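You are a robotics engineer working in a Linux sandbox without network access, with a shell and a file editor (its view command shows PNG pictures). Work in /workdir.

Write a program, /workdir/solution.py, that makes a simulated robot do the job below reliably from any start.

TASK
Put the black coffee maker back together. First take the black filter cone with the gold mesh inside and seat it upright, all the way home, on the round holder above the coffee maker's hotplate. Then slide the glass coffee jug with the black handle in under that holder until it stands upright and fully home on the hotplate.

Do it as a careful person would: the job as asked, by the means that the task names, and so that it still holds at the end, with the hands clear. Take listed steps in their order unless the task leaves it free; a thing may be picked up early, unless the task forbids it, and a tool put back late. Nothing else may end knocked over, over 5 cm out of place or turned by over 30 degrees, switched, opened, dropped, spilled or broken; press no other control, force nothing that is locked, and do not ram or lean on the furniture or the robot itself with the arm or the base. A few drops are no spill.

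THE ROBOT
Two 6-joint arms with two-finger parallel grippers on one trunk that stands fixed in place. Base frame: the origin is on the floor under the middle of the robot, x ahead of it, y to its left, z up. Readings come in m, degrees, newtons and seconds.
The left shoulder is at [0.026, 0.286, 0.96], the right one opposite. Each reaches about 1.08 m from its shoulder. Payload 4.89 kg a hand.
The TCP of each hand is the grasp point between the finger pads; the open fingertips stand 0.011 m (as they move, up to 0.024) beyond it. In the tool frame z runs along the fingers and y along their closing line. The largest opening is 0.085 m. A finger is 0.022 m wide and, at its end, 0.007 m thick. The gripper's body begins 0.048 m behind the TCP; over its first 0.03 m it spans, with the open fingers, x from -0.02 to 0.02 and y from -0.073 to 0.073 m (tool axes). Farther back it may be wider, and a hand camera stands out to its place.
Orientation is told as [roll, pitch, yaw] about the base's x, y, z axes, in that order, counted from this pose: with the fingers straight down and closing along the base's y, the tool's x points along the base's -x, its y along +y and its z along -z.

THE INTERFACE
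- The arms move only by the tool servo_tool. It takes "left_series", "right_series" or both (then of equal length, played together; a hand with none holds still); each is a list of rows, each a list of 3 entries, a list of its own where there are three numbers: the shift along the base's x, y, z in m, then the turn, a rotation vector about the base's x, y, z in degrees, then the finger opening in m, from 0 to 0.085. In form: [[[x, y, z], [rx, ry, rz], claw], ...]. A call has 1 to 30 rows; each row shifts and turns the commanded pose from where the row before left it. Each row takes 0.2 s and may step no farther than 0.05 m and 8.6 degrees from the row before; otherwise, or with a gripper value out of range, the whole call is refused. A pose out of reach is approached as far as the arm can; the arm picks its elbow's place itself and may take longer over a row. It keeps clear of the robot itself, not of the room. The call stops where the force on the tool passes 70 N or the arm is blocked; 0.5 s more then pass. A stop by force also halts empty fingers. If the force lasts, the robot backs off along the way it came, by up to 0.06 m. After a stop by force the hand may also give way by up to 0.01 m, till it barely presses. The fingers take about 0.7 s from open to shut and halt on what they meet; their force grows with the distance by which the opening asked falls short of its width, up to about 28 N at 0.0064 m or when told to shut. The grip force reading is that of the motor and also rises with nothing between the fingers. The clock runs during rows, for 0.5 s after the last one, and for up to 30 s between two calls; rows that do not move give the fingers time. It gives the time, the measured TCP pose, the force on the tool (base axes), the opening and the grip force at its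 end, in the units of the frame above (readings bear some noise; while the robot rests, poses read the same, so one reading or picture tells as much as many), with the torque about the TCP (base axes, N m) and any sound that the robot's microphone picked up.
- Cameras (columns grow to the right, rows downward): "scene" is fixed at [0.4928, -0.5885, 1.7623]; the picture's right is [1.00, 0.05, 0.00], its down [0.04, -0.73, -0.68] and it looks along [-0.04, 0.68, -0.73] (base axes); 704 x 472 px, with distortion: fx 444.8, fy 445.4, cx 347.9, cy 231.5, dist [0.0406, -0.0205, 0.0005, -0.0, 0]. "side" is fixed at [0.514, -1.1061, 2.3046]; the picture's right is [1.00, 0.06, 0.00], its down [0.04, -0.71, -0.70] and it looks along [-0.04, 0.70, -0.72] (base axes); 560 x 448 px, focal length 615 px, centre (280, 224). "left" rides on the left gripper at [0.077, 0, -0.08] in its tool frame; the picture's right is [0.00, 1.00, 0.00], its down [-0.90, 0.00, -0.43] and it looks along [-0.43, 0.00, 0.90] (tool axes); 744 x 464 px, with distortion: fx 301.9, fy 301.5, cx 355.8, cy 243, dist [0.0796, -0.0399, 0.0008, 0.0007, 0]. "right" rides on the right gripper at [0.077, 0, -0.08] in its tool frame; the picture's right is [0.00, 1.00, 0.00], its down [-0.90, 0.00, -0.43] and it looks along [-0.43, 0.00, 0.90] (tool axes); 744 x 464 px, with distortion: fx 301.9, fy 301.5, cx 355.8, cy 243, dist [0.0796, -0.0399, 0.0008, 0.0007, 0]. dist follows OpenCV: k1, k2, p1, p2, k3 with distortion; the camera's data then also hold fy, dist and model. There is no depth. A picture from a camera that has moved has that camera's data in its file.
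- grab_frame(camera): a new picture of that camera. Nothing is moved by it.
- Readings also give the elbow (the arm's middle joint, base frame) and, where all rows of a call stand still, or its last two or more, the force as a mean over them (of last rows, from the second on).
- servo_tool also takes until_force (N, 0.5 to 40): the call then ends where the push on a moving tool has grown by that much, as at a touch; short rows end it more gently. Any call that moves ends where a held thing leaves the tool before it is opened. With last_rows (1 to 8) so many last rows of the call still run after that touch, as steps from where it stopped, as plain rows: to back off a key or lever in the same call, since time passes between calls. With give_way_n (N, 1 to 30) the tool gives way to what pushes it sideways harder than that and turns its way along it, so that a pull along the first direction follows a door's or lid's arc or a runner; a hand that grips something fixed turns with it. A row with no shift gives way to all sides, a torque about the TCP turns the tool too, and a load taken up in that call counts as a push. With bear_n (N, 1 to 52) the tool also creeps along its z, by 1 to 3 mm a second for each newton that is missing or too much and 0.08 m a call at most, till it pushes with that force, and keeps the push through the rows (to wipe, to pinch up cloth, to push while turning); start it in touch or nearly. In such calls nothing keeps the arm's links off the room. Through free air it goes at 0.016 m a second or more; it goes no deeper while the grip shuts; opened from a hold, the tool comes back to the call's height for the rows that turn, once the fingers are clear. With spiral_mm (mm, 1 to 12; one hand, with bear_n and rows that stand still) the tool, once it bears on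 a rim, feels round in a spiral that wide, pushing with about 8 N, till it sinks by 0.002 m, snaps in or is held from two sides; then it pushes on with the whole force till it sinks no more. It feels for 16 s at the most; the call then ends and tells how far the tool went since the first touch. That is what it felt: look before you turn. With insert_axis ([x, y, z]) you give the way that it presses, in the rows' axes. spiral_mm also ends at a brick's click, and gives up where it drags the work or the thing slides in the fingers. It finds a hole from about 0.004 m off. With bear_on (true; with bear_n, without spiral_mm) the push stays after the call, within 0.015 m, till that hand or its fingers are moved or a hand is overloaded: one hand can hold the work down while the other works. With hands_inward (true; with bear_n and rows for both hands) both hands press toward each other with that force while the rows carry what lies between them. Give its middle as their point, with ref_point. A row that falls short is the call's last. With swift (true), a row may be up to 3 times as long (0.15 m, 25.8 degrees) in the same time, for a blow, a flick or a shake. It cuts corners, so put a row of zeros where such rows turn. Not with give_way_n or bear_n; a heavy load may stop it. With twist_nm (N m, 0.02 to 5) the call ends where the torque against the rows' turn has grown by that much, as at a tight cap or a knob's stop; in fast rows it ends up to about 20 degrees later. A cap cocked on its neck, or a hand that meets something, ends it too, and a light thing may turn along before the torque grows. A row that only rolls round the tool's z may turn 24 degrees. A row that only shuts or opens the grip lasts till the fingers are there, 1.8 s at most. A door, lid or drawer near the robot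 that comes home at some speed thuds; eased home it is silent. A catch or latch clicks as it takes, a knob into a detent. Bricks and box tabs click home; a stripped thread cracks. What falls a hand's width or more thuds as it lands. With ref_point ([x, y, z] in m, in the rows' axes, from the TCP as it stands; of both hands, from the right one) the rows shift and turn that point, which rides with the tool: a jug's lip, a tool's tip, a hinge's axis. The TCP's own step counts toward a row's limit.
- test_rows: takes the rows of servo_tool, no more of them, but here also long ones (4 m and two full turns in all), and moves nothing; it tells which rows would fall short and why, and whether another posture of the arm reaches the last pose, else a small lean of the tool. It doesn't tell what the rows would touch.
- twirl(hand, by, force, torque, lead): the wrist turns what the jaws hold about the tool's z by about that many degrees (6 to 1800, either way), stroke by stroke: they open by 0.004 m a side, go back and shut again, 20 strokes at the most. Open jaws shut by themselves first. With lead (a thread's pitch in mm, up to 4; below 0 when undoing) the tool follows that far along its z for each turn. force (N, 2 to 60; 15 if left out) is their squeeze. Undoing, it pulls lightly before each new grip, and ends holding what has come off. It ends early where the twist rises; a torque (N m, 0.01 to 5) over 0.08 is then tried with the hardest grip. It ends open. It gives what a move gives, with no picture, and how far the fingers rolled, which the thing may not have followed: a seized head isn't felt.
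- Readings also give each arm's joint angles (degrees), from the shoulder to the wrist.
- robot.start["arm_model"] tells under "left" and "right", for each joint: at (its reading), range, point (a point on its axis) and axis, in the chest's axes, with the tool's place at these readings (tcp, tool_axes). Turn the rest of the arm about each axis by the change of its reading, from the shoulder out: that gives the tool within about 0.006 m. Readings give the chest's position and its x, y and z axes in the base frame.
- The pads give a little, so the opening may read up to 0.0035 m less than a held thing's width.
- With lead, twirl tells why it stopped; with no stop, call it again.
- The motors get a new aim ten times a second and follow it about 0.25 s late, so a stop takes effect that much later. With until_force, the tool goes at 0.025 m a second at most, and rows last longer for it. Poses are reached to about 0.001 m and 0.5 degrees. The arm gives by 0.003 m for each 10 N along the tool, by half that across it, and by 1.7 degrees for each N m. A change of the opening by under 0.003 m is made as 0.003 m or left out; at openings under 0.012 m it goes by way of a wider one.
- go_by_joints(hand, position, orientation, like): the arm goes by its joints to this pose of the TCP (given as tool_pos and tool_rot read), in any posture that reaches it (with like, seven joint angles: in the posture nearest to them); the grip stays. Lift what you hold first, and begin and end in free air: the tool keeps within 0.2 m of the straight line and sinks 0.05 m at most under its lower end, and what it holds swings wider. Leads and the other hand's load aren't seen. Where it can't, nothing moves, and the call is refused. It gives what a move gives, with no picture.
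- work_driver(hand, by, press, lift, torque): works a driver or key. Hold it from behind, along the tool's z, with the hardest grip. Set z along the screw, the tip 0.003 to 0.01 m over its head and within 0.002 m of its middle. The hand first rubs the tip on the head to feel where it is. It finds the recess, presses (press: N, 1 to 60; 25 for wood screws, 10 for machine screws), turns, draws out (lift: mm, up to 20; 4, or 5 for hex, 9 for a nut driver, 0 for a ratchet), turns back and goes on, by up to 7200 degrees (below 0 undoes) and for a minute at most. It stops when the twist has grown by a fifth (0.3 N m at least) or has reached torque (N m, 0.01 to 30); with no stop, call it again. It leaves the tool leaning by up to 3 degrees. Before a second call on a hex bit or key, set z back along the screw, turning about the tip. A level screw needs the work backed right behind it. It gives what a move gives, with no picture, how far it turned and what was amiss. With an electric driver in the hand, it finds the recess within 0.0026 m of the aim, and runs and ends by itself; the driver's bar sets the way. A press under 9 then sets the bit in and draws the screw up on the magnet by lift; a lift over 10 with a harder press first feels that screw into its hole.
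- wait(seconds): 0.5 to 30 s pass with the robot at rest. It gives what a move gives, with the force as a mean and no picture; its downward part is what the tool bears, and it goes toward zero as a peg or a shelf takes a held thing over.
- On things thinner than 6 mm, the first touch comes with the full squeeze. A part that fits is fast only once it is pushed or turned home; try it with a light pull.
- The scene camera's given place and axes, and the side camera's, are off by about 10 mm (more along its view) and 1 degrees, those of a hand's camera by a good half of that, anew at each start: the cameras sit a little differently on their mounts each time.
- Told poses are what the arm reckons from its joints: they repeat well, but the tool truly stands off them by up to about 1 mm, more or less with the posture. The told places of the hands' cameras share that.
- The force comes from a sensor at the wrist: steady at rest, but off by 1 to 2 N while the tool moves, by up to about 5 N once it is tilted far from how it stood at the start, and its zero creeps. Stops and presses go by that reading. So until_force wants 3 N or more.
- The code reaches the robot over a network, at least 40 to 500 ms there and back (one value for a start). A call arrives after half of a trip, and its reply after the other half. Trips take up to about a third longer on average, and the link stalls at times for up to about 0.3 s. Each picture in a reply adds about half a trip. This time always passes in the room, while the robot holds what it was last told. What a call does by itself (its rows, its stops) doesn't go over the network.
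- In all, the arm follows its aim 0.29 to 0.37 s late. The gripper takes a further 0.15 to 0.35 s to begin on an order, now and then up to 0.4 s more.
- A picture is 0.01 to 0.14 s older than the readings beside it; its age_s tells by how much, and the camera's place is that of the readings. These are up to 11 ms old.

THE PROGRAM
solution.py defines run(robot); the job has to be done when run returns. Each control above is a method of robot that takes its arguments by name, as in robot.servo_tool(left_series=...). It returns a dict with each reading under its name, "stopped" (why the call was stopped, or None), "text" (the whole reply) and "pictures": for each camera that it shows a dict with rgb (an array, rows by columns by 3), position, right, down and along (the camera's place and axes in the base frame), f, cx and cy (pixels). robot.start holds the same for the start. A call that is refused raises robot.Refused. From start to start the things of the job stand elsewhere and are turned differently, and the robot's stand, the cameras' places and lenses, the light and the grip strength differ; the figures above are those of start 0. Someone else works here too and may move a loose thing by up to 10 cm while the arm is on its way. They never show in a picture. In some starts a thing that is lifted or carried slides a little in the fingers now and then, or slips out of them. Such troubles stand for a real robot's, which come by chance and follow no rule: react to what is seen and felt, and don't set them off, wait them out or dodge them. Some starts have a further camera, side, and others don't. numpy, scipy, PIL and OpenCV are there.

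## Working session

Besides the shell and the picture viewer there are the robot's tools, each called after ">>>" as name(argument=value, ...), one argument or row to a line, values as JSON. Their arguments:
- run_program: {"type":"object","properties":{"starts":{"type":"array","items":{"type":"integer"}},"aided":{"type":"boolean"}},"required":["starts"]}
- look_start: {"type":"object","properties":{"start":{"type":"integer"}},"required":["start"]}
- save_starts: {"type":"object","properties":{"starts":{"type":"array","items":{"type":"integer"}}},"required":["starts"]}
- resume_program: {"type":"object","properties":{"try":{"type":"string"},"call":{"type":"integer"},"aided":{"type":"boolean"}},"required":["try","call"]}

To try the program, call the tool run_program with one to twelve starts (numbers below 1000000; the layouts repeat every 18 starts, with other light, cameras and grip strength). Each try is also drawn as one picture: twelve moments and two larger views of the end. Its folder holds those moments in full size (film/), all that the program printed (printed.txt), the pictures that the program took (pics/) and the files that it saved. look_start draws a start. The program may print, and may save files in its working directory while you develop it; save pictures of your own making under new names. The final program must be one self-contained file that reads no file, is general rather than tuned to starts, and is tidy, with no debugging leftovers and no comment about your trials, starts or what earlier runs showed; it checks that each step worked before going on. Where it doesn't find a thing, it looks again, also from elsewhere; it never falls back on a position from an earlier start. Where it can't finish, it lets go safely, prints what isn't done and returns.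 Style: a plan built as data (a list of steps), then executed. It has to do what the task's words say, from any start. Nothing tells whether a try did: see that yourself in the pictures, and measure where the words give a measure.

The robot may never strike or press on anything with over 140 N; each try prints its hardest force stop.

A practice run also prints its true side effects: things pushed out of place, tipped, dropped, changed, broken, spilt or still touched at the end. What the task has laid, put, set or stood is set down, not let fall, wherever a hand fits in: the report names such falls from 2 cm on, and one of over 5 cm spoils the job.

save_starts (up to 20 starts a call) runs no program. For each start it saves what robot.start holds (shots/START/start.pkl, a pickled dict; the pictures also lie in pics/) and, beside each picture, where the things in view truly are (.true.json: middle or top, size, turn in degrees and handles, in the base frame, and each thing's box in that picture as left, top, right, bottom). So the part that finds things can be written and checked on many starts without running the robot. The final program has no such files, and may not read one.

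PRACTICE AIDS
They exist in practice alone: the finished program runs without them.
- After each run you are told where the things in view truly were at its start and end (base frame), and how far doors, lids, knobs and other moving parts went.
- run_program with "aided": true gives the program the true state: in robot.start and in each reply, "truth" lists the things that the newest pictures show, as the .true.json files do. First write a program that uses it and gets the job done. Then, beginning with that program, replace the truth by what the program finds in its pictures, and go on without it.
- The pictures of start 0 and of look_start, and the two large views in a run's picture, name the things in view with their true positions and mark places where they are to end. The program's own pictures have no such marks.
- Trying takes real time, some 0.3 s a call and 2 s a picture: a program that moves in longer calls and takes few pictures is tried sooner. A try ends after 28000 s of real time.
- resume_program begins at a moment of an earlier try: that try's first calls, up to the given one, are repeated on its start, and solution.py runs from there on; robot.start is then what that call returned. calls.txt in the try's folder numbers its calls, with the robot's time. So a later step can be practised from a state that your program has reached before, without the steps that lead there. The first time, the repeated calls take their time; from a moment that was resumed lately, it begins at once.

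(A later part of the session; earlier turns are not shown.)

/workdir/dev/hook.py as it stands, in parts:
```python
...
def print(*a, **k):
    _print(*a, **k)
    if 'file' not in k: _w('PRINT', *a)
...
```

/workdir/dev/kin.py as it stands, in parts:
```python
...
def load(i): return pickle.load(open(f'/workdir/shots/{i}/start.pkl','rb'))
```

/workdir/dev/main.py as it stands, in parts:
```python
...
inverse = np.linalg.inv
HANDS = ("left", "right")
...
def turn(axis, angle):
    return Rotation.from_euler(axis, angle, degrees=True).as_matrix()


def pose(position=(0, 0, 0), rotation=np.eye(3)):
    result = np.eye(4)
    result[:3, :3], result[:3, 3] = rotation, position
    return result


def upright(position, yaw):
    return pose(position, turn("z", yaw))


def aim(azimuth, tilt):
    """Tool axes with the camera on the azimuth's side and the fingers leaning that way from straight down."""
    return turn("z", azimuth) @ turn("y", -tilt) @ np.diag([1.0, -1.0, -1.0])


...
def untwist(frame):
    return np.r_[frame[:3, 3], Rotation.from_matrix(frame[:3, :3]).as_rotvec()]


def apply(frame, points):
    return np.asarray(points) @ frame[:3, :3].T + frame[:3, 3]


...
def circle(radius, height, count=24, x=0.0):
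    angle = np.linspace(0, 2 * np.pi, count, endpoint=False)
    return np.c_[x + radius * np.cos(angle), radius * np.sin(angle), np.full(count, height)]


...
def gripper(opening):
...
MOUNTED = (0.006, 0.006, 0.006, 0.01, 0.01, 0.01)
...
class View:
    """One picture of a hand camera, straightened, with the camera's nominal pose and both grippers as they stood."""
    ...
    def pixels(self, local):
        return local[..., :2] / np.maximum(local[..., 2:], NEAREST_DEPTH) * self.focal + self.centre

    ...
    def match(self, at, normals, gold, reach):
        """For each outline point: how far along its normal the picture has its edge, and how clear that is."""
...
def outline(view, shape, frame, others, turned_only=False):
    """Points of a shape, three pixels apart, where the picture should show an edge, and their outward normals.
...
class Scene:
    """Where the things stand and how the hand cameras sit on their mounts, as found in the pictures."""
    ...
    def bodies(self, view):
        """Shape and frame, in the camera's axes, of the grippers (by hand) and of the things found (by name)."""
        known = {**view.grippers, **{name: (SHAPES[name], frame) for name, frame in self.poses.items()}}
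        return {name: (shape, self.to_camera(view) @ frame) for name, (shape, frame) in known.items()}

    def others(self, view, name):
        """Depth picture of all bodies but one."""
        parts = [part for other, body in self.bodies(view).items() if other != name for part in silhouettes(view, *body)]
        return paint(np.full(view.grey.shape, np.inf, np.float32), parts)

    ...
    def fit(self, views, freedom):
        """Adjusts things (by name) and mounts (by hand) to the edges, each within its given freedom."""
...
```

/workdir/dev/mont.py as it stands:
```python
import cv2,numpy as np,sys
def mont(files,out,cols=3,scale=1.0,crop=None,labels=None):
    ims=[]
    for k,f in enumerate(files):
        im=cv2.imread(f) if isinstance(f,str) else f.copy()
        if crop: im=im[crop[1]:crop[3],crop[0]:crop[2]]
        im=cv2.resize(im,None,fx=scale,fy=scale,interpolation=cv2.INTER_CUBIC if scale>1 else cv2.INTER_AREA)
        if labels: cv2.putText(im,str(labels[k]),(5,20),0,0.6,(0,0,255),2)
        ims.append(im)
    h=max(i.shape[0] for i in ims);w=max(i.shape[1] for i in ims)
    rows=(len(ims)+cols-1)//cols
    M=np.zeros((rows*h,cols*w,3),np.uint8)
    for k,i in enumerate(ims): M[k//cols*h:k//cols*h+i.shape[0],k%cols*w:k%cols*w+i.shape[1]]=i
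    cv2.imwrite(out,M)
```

```bash
cd /workdir/runs; grep -v "^  move.* ok " 006_start1/log.txt | cut -c1-210; grep -B3 PRINT 006_start10/log.txt 006_start4/log.txt -h| grep -v move | cut -c1-200
```

```text
look 4 - 0.8s m [597.2 169.1 899.9 | -0.0 0.0 -84.3] 335/0.66 f [0.1 0.2 40.1 | 0.0 -0.0 2.2] 272/0.90 j [231.0 21.4 -0.1 | 0.0 0.0 -176.6] 576/0.61
look 5 - 2.5s m [597.0 169.0 899.9 | -0.0 0.0 -84.3] 328/0.65 f [0.1 1.0 40.0 | 0.0 -0.0 1.9] 244/0.90 j [231.2 19.9 -0.0 | 0.0 0.0 -178.3] 595/0.51
look 6 - 2.4s m [596.8 169.0 899.9 | 0.0 0.0 -84.4] 316/0.63 f [-0.2 0.5 40.0 | 0.0 -0.0 2.5] 184/0.94 j [230.6 20.6 -0.0 | 0.0 0.0 -178.4] 642/0.47
look 7 jug 0.7s m [597.5 169.0 899.9 | 0.0 0.0 -84.4] 319/0.62 j [228.2 20.2 18.2 | -1.3 -0.3 -177.3] 614/0.56
look 8 jug 0.7s m [597.3 168.8 899.9 | 0.0 0.0 -84.5] 294/0.61 j [402.2 -0.1 19.3 | 1.2 -0.2 -177.8] 611/0.54
look 9 jug 0.7s m [597.2 168.9 899.9 | 0.0 0.0 -84.6] 279/0.61 j [401.5 0.9 20.5 | -0.1 -0.4 -0.6] 614/0.51
look 10 jug 0.7s m [597.1 168.9 899.9 | 0.0 0.0 -84.6] 279/0.61 j [398.8 0.9 6.2 | 0.1 0.0 -0.6] 619/0.49
look 11 jug 0.6s m [597.1 168.9 899.9 | 0.0 0.0 -84.7] 279/0.61 j [400.5 0.9 5.6 | 0.1 0.0 -0.5] 618/0.49
  move 72.9 NOT [0.566, -0.3028, 1.0189] [0.0, 0.3, -93.8] F [0.2, -0.4, -2.6] 0.0137 [-2, 4, 0, 104, 108, 90, 92] stopped in row 7 (right hand): the force on the tool changed by as much as was asked; the 
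look 12 - 2.3s m [597.1 168.9 899.9 | 0.0 0.0 -84.7] 282/0.61 f [-0.3 0.2 40.1 | -0.0 -0.0 2.8] 184/0.94 j [399.5 1.0 -0.0 | 0.0 -0.0 -1.6] 586/0.50
look 13 - 1.4s m [597.8 168.8 899.8 | 0.0 0.0 -84.6] 441/0.66 f [0.1 -0.0 40.0 | 0.0 -0.0 2.5] 308/0.91 j [396.8 -5.2 0.0 | 0.0 -0.0 -0.4] 193/0.80
look 14 - 1.0s m [597.5 168.8 899.8 | 0.0 0.0 -84.6] 469/0.58 f [0.3 0.4 39.9 | 0.0 -0.0 2.5] 373/0.82 j [396.9 -5.1 0.0 | 0.0 -0.0 -0.4] 193/0.80
look 15 - 1.9s m [597.7 168.8 899.8 | 0.0 0.0 -84.6] 515/0.55 f [-0.2 0.2 39.8 | -0.0 -0.0 140.7] 405/0.78 j [396.8 -5.2 0.0 | 0.0 -0.0 -0.3] 193/0.78
PRINT seat the filter on its holder: the filter is no longer where it was seen
look 16 - 1.3s m [597.9 168.9 899.8 | 0.0 0.0 -84.6] 448/0.66 f [0.1 -0.0 39.8 | 0.0 -0.0 3.1] 307/0.91 j [397.0 -5.2 0.1 | 0.0 -0.0 -0.2] 193/0.80
look 17 - 1.3s m [597.9 168.9 899.7 | -0.0 0.0 -84.6] 447/0.65 f [0.0 -0.0 39.9 | 0.0 -0.0 2.9] 307/0.91 j [396.9 -5.5 0.1 | 0.0 -0.0 -0.3] 195/0.80
look 18 - 1.0s m [597.5 169.0 899.7 | -0.0 0.0 -84.7] 471/0.58 f [0.1 0.4 39.8 | 0.0 -0.0 3.0] 374/0.85 j [396.9 -4.7 0.1 | 0.0 -0.0 -0.3] 195/0.80
look 19 - 1.9s m [597.8 168.8 899.7 | 0.0 0.0 -84.7] 496/0.56 f [-0.3 0.4 39.7 | 0.0 -0.0 2.8] 406/0.79 j [397.0 -4.8 0.1 | 0.0 -0.0 -0.2] 193/0.76
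look 20 filter 0.2s m [598.4 169.5 899.7 | -0.0 0.0 -84.8] 442/0.59 f [0.2 -0.9 64.6 | -0.5 -0.1 2.8] 344/0.84
look 21 filter 0.2s m [597.4 169.0 899.7 | -0.0 0.0 -84.4] 344/0.62 f [134.9 0.6 64.0 | 0.1 -0.0 -0.1] 634/0.85
look 22 filter 0.2s m [597.9 168.7 899.6 | -0.0 0.0 -84.4] 375/0.63 f [159.2 0.3 100.0 | 0.2 -0.0 -0.1] 640/0.83
look 23 filter 0.2s m [597.7 168.9 899.6 | -0.0 0.0 -84.5] 317/0.65 f [160.9 0.7 227.6 | -0.0 -0.1 -0.1] 562/0.84
look 24 filter 0.1s m [597.6 168.9 899.6 | 0.0 0.0 -84.6] 331/0.66 f [90.0 -0.5 228.1 | -0.2 0.2 -0.1] 598/0.83
look 25 filter 0.1s m [597.5 168.9 899.6 | 0.0 0.0 -84.7] 333/0.67 f [55.0 1.0 220.8 | -0.2 0.2 -0.3] 599/0.83
look 26 filter 0.2s m [597.8 169.1 899.6 | 0.0 0.0 -84.7] 374/0.69 f [0.1 -0.2 212.8 | 0.1 0.1 0.1] 527/0.82
look 27 filter 0.2s m [597.8 169.2 899.6 | 0.0 0.0 -84.6] 370/0.68 f [0.2 -0.1 204.0 | 0.1 0.0 0.1] 520/0.81
  move 157.0 NOT [0.5926, 0.0828, 1.1812] [0.7, 57.3, -92.5] F [-0.2, -1.1, 1.0] 0.0141 [17, 16, 0, 89, 134, 38, 124] stopped in row 6 (right hand): the force on the tool changed by as much as was asked; the 
look 28 - 1.0s m [597.6 168.9 899.6 | 0.0 0.0 -84.4] 403/0.71 f [0.2 0.6 196.9 | 0.0 -0.0 -3.4] 379/0.80 j [396.8 -6.7 0.2 | 0.0 -0.0 -0.5] 194/0.79
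look 29 - 0.9s m [597.8 169.0 899.6 | 0.0 0.0 -84.5] 380/0.68 f [0.6 -3.6 196.9 | 0.0 -0.0 -4.2] 105/0.95 j [399.3 -2.4 0.1 | 0.0 -0.0 -0.5] 489/0.71
look 30 - 0.9s m [597.7 168.9 899.6 | 0.0 0.0 -84.4] 391/0.67 f [0.7 -3.5 197.0 | 0.0 -0.0 -7.0] 104/0.95 j [398.5 -2.7 0.1 | 0.0 -0.0 -0.5] 565/0.69
look 31 - 0.8s m [597.9 168.8 899.6 | 0.0 0.0 -84.4] 388/0.68 f [0.6 -3.4 197.0 | 0.0 -0.0 -6.2] 105/0.95 j [399.1 -2.8 0.1 | 0.0 -0.0 -0.4] 651/0.65
look 32 jug 0.2s m [597.5 168.9 899.6 | 0.0 0.0 -84.4] 357/0.65 j [400.3 -3.0 51.3 | -0.2 -0.6 -0.4] 480/0.64
look 33 jug 0.2s m [597.7 168.8 899.6 | 0.0 0.0 -84.2] 427/0.62 j [165.1 -0.5 52.0 | 0.3 0.4 -0.2] 380/0.72
look 34 jug 0.2s m [597.8 168.8 899.6 | 0.0 0.0 -84.3] 476/0.63 j [109.8 0.6 53.1 | 0.4 0.3 -0.3] 357/0.70
look 35 jug 0.2s m [597.9 168.8 899.6 | 0.0 0.0 -84.2] 458/0.59 j [54.7 0.5 51.2 | 0.1 0.0 -0.1] 312/0.73
look 36 jug 0.2s m [598.2 169.0 899.5 | 0.0 0.0 -83.8] 471/0.60 j [0.1 -0.4 49.6 | -0.3 0.1 -0.5] 151/0.84
look 37 jug 0.2s m [598.1 169.1 899.5 | 0.0 0.0 -83.6] 477/0.61 j [-0.0 0.8 45.8 | 0.1 0.1 -0.9] 167/0.85
  move 210.7 NOT [0.5926, 0.0801, 1.0486] [0.6, 65.3, -92.3] F [-0.2, -1.1, -0.4] 0.0137 [15, 26, 0, 103, 163, 30, 128] stopped in row 6 (right hand): the force on the tool changed by as much as was asked; the 
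look 38 - 1.4s m [598.2 169.1 899.5 | 0.0 0.0 -83.9] 459/0.67 f [0.5 0.1 197.1 | 0.0 -0.0 -2.7] 142/0.90 j [-0.3 -1.0 40.0 | 0.0 -0.0 -0.5] 204/0.88
look 39 - 1.3s m [597.8 168.8 899.5 | 0.0 0.0 -84.0] 472/0.69 f [0.4 -3.1 197.2 | 0.0 -0.0 -6.8] 104/0.95 j [-0.4 -1.5 40.0 | 0.0 -0.0 0.6] 222/0.85
look 40 - 1.1s m [597.5 169.0 899.5 | 0.0 0.0 -84.1] 391/0.70 f [0.4 0.3 197.1 | 0.0 -0.0 -7.5] 380/0.80 j [-0.2 -0.1 40.0 | 0.0 -0.0 -0.4] 187/0.91
look 41 - 1.0s m [597.8 169.1 899.5 | 0.0 0.0 -84.1] 383/0.69 f [0.3 0.4 197.1 | 0.0 -0.0 -4.1] 429/0.79 j [-0.1 -0.3 40.0 | 0.0 -0.0 -0.3] 189/0.91
look 42 - 1.0s m [598.0 169.3 899.5 | 0.0 0.0 -84.2] 349/0.67 f [0.1 -0.0 196.9 | -0.0 -0.0 151.3] 531/0.78 j [0.2 -0.5 40.0 | 0.0 -0.0 -0.2] 200/0.90
PRINT seat the filter on its holder: the filter is no longer where it was seen
look 43 - 1.0s m [597.7 169.2 899.5 | 0.0 0.0 -84.2] 380/0.69 f [0.3 0.5 196.9 | 0.0 -0.0 -11.5] 377/0.81 j [-0.2 -0.6 40.0 | 0.0 -0.0 -0.1] 188/0.92
look 44 - 1.0s m [597.7 168.8 899.5 | 0.0 0.0 -84.1] 471/0.69 f [0.6 -3.6 196.9 | 0.0 -0.0 -5.8] 105/0.94 j [-0.2 -1.4 40.0 | 0.0 -0.0 0.7] 222/0.86
look 45 - 1.9s m [597.6 169.0 899.5 | 0.0 0.0 -84.2] 391/0.70 f [0.9 0.3 197.9 | 0.0 -0.0 0.6] 376/0.74 j [-0.2 -0.4 40.0 | 0.0 -0.0 -0.2] 191/0.91
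PRINT seat the filter on its holder: the filter is no longer where it was seen
look 46 - 1.0s m [597.7 169.1 899.6 | 0.0 0.0 -84.3] 396/0.71 f [0.9 0.3 197.9 | 0.0 -0.0 3.6] 300/0.79 j [-0.1 -0.6 40.0 | 0.0 -0.0 0.1] 183/0.93
look 47 - 0.9s m [597.4 168.7 899.6 | 0.0 0.0 -84.1] 471/0.67 f [0.3 -0.6 197.8 | 0.0 -0.0 0.6] 105/0.97 j [-0.3 -1.5 40.0 | 0.0 -0.0 0.9] 222/0.86
PRINT Done: the filter is seated on its holder and the jug stands home on the hotplate.
mounts ['[-1.3 0.4 9.6 | 0.2 -0.7 -0.2]', '[-1.4 3.2 -1.8 | -0.3 0.5 0.2]']
look 16 - 1.0s m [648.2 219.1 900.0 | -0.0 0.0 -83.3] 457/0.60 f [-0.3 -0.3 39.9 | 0.0 -0.0 2.5] 356/0.89 j [398.9 4.0 0.3 | 0.0 -0.0 2.9] 149/0.75
look 17 - 1.0s m [647.8 219.7 900.0 | -0.0 0.0 -83.8] 510/0.59 f [0.0 0.1 39.8 | 0.0 -0.0 12.3] 386/0.84 j [399.4 7.6 0.3 | 0.0 -0.0 3.5] 149/0.75
PRINT seat the filter on its holder: the filter is no longer where it was seen
--
look 20 - 1.0s m [648.1 219.3 900.0 | -0.0 0.0 -84.2] 456/0.62 f [-0.5 -0.4 39.8 | 0.0 -0.0 3.5] 357/0.91 j [399.0 10.5 0.4 | 0.0 -0.0 3.8] 147/0.74
look 21 - 0.9s m [647.5 219.8 900.0 | -0.0 0.0 -84.2] 513/0.59 f [0.2 0.0 39.8 | 0.0 -0.0 10.8] 393/0.84 j [399.4 11.2 0.4 | 0.0 -0.0 3.9] 148/0.70
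PRINT seat the filter on its holder: the filter is no longer where it was seen
--
look 44 - 1.2s m [647.7 219.7 899.9 | -0.0 0.0 -83.6] 451/0.67 f [0.8 -0.7 198.1 | 0.0 -0.0 20.9] 147/0.79 j [-0.0 -0.7 40.2 | 0.0 -0.0 -0.3] 201/0.89
look 45 - 1.1s m [647.5 219.5 899.9 | -0.0 0.0 -83.8] 461/0.71 f [0.2 -1.0 198.1 | 0.0 -0.0 0.7] 99/0.97 j [-0.1 -1.2 40.2 | 0.0 -0.0 0.7] 215/0.90
PRINT Done: the filter is seated on its holder and the jug stands home on the hotplate.
--
look 4 - 2.0s m [644.9 120.4 900.0 | 0.0 0.0 -82.0] 289/0.59 f [0.1 2.4 40.0 | -0.0 -0.0 0.7] 179/0.94 j [199.8 10.0 -0.1 | 0.0 -0.0 15.4] 594/0.61
look 5 - 2.3s m [644.9 120.4 900.0 | 0.0 0.0 -82.0] 290/0.59 f [0.1 2.5 40.0 | 0.0 -0.0 0.6] 179/0.94 j [207.1 -58.1 0.0 | 0.0 -0.0 19.9] 671/0.61
PRINT stand the jug out of the way, handle outward: the jug is no longer where it was seen
--
look 37 - 2.6s m [647.7 119.8 899.7 | -0.0 0.0 -83.7] 486/0.67 f [0.3 0.1 198.0 | 0.0 -0.0 6.0] 141/0.89 j [-0.2 -0.7 40.0 | 0.0 -0.0 -0.0] 199/0.89
look 38 - 1.0s m [647.4 119.9 899.7 | -0.0 0.0 -83.8] 494/0.69 f [-0.3 -0.4 198.0 | 0.0 -0.0 2.5] 99/0.96 j [-0.1 -1.4 40.0 | 0.0 -0.0 1.1] 218/0.85
PRINT Done: the filter is seated on its holder and the jug stands home on the hotplate.
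```

View /workdir/runs/006_start1/film.png

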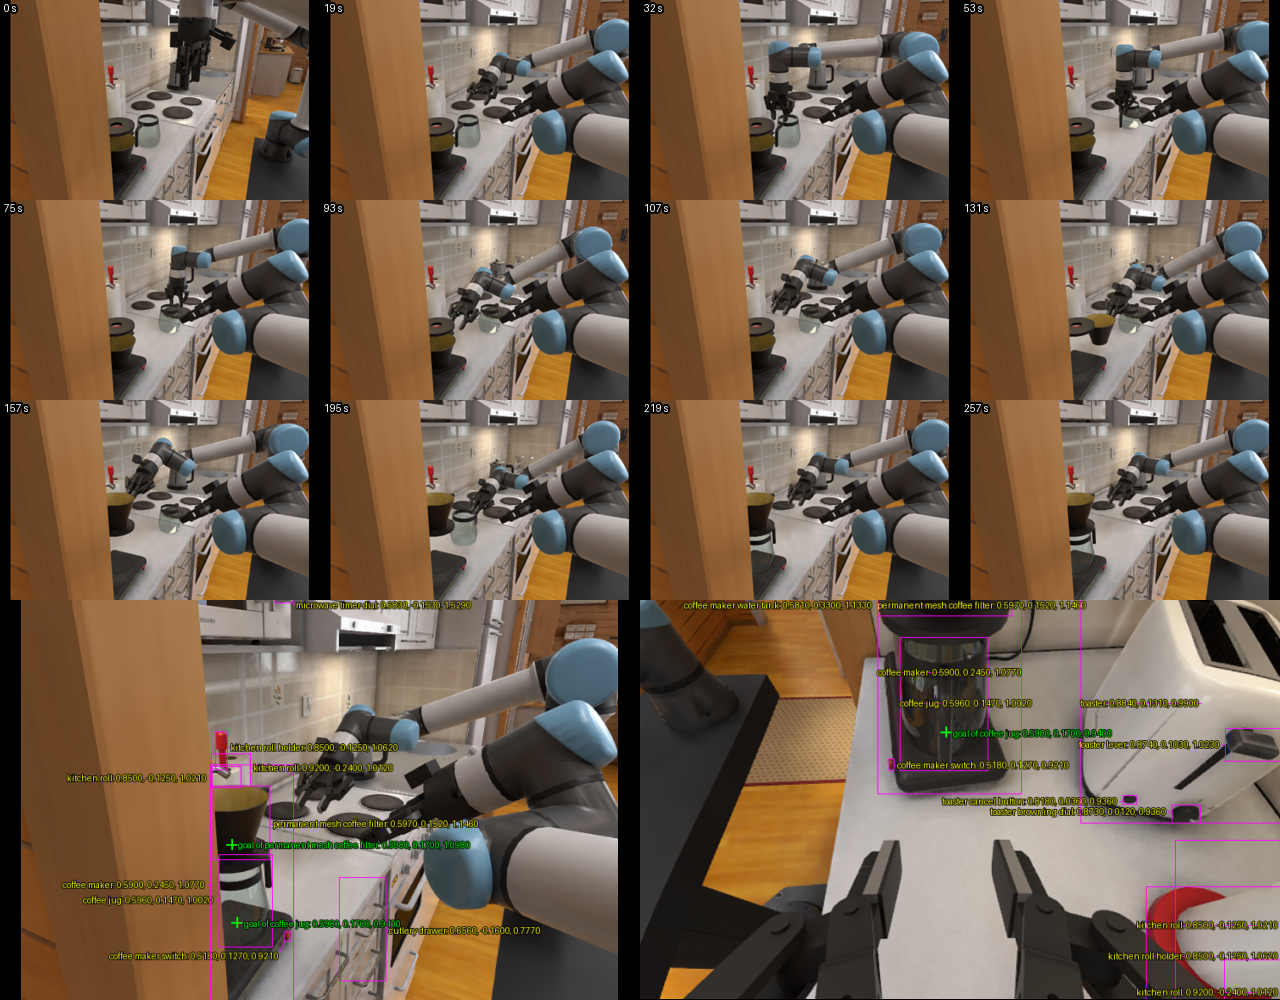

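```bash
cd /workdir/dev; cat > rep.py <<'E'
import pickle,glob,cv2,numpy as np,json
import main as M
from main import *
from mont import mont
np.set_printoptions(precision=4,suppress=True,linewidth=150)
def f6(T): u=untwist(T);return '[%.1f %.1f %.1f | %.1f %.1f %.1f]'%(*(u[:3]*1e3),*np.degrees(u[3:]))
def truth(i):
    t=[]
    for c in ('scene','left','right'):
        u=json.load(open(f'/workdir/shots/{i%18}/pics/000_{c}.true.json'));t+=u['things'] if isinstance(u,dict) else u
    g={o['name']:o for o in t};H=np.array(g['coffee maker filter seat']['top']);j=g['coffee jug'];a=np.radians(j['yaw'])
    return dict(machine=upright([H[0],H[1],.9],-84),filter=upright([H[0],H[1],.94],-90),jug=upright(np.r_[np.array(j['centre'][:2])-.0225*np.array([np.cos(a),np.sin(a)]),.9],j['yaw']))
class Run:
    def __init__(s,name):
        s.d='/workdir/runs/'+name;s.L=pickle.load(open(s.d+'/looks.pkl','rb'))
        s.files=[[f for f in sorted(glob.glob(f'{s.d}/pics/*_{h}.png')) if '/000_' not in f] for h in HANDS]
    def views(s,k):
        l=s.L[k];r=l['readings'];g={h:(gripper(r[h+'_opening']),pose(r[h+'_tool_pos'],turn('xyz',r[h+'_tool_rot'])@aim(180,0))) for h in HANDS};vs=[]
        for j,h in enumerate(HANDS):
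            rgb=cv2.imread(s.files[j][k])[:,:,::-1];v=View(h,dict(l['meta'][j],rgb=rgb),l['nominal'][j],g)
            m=l['meta'][j];K=np.array([[m['f'],0,m['cx']],[0,m['fy'],m['cy']],[0,0,1]]);K2=K.copy();K2[[0,1],[0,1]]*=1.04
            v.rgb=cv2.undistort(rgb,K,np.array(m['dist'],float),None,K2);vs.append(v)
        return vs
    def scene(s,k,which='after'):
        sc=Scene();sc.poses.update(s.L[k].get(which,s.L[k]['before']));sc.mounts=dict(s.L[k]['mounts']);return sc
def show(sc,v,z=1.3,crop=None,gamma=.7):
    im=(255*(v.rgb[:,:,::-1]/255.)**gamma).astype(np.uint8);o=np.zeros(2)
    if crop: im=im[crop[1]:crop[3],crop[0]:crop[2]];o=np.array(crop[:2])
    im=cv2.resize(im,None,fx=z,fy=z,interpolation=cv2.INTER_CUBIC)
    for n in [v.hand]+list(sc.poses):
        sh,fr=sc.bodies(v)[n];p,nr,g=outline(v,sh,fr,sc.others(v,n))
        if not len(p):continue
        at=v.pixels(apply(fr,p));m,w=v.match(at,nr,g,2.5)
        for u,ww,gg in zip((at-o+.5)*z-.5,w*np.exp(-(m/2)**2),g):
            cv2.circle(im,(int(round(u[0])),int(round(u[1]))),1,((255,255,0) if gg else (0,255,0)) if ww>.4 else (0,0,255),-1)
    return im
E
cat > t6.py <<'E'
from rep import *
for i in (1,4,10):
    R=Run(f'006_start{i}');T=truth(i);sc=R.scene(4,'before')
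    print(i,[f6(inverse(T[n])@sc.poses[n]) for n in T],[f6(m) for m in sc.mounts.values()])
    vs=sum((R.views(k) for k in range(4)),[]);sc.poses.update(T);t=[1e-6]*6
    sc.fit(vs,dict(left=MOUNTED,right=MOUNTED,machine=t,filter=t));print('   with truth',[f6(m) for m in sc.mounts.values()])
R=Run('006_start4');ims=[show(R.scene(4),v) for v in R.views(4)]
R=Run('006_start1');ims+=[show(R.scene(k),v) for k in (15,29) for v in R.views(k)]
mont(ims,'m1.png',2)
E
python t6.py
```

```text
1 ['[1.2 -0.7 -0.1 | -0.0 0.0 -0.2]', '[1.3 -0.4 0.0 | -0.0 0.0 -0.7]', '[-1.7 -0.2 -0.1 | -0.0 -0.0 0.4]'] ['[-1.3 0.4 9.6 | 0.2 -0.7 -0.2]', '[-1.4 3.2 -1.8 | -0.3 0.5 0.2]']
   with truth ['[-1.7 0.3 9.7 | 0.1 -0.5 -0.2]', '[-1.6 3.6 -1.9 | -0.2 0.6 0.3]']
4 ['[0.2 -0.7 -0.0 | -0.0 -0.0 0.2]', '[0.3 -0.5 0.0 | -0.0 0.0 -0.2]', '[-1.2 1.2 -0.1 | 0.0 0.0 -0.5]'] ['[4.1 -0.7 -0.3 | 0.4 -0.0 0.2]', '[2.0 -2.8 -0.0 | -0.3 0.0 -0.4]']
   with truth ['[3.9 -0.9 -0.2 | 0.3 0.0 0.1]', '[2.1 -2.7 -0.0 | -0.2 0.1 -0.3]']
10 ['[0.3 -0.8 -0.0 | -0.0 -0.0 0.1]', '[0.5 -0.6 0.0 | -0.0 0.0 0.4]', '[-1.6 0.6 0.0 | 0.0 0.0 -0.6]'] ['[1.0 -0.1 5.5 | -0.3 0.3 0.6]', '[-3.8 4.9 -9.0 | -0.3 -0.2 -0.2]']
   with truth ['[0.8 -0.2 5.5 | -0.3 0.3 0.6]', '[-3.9 5.0 -8.9 | -0.2 -0.1 -0.1]']
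```

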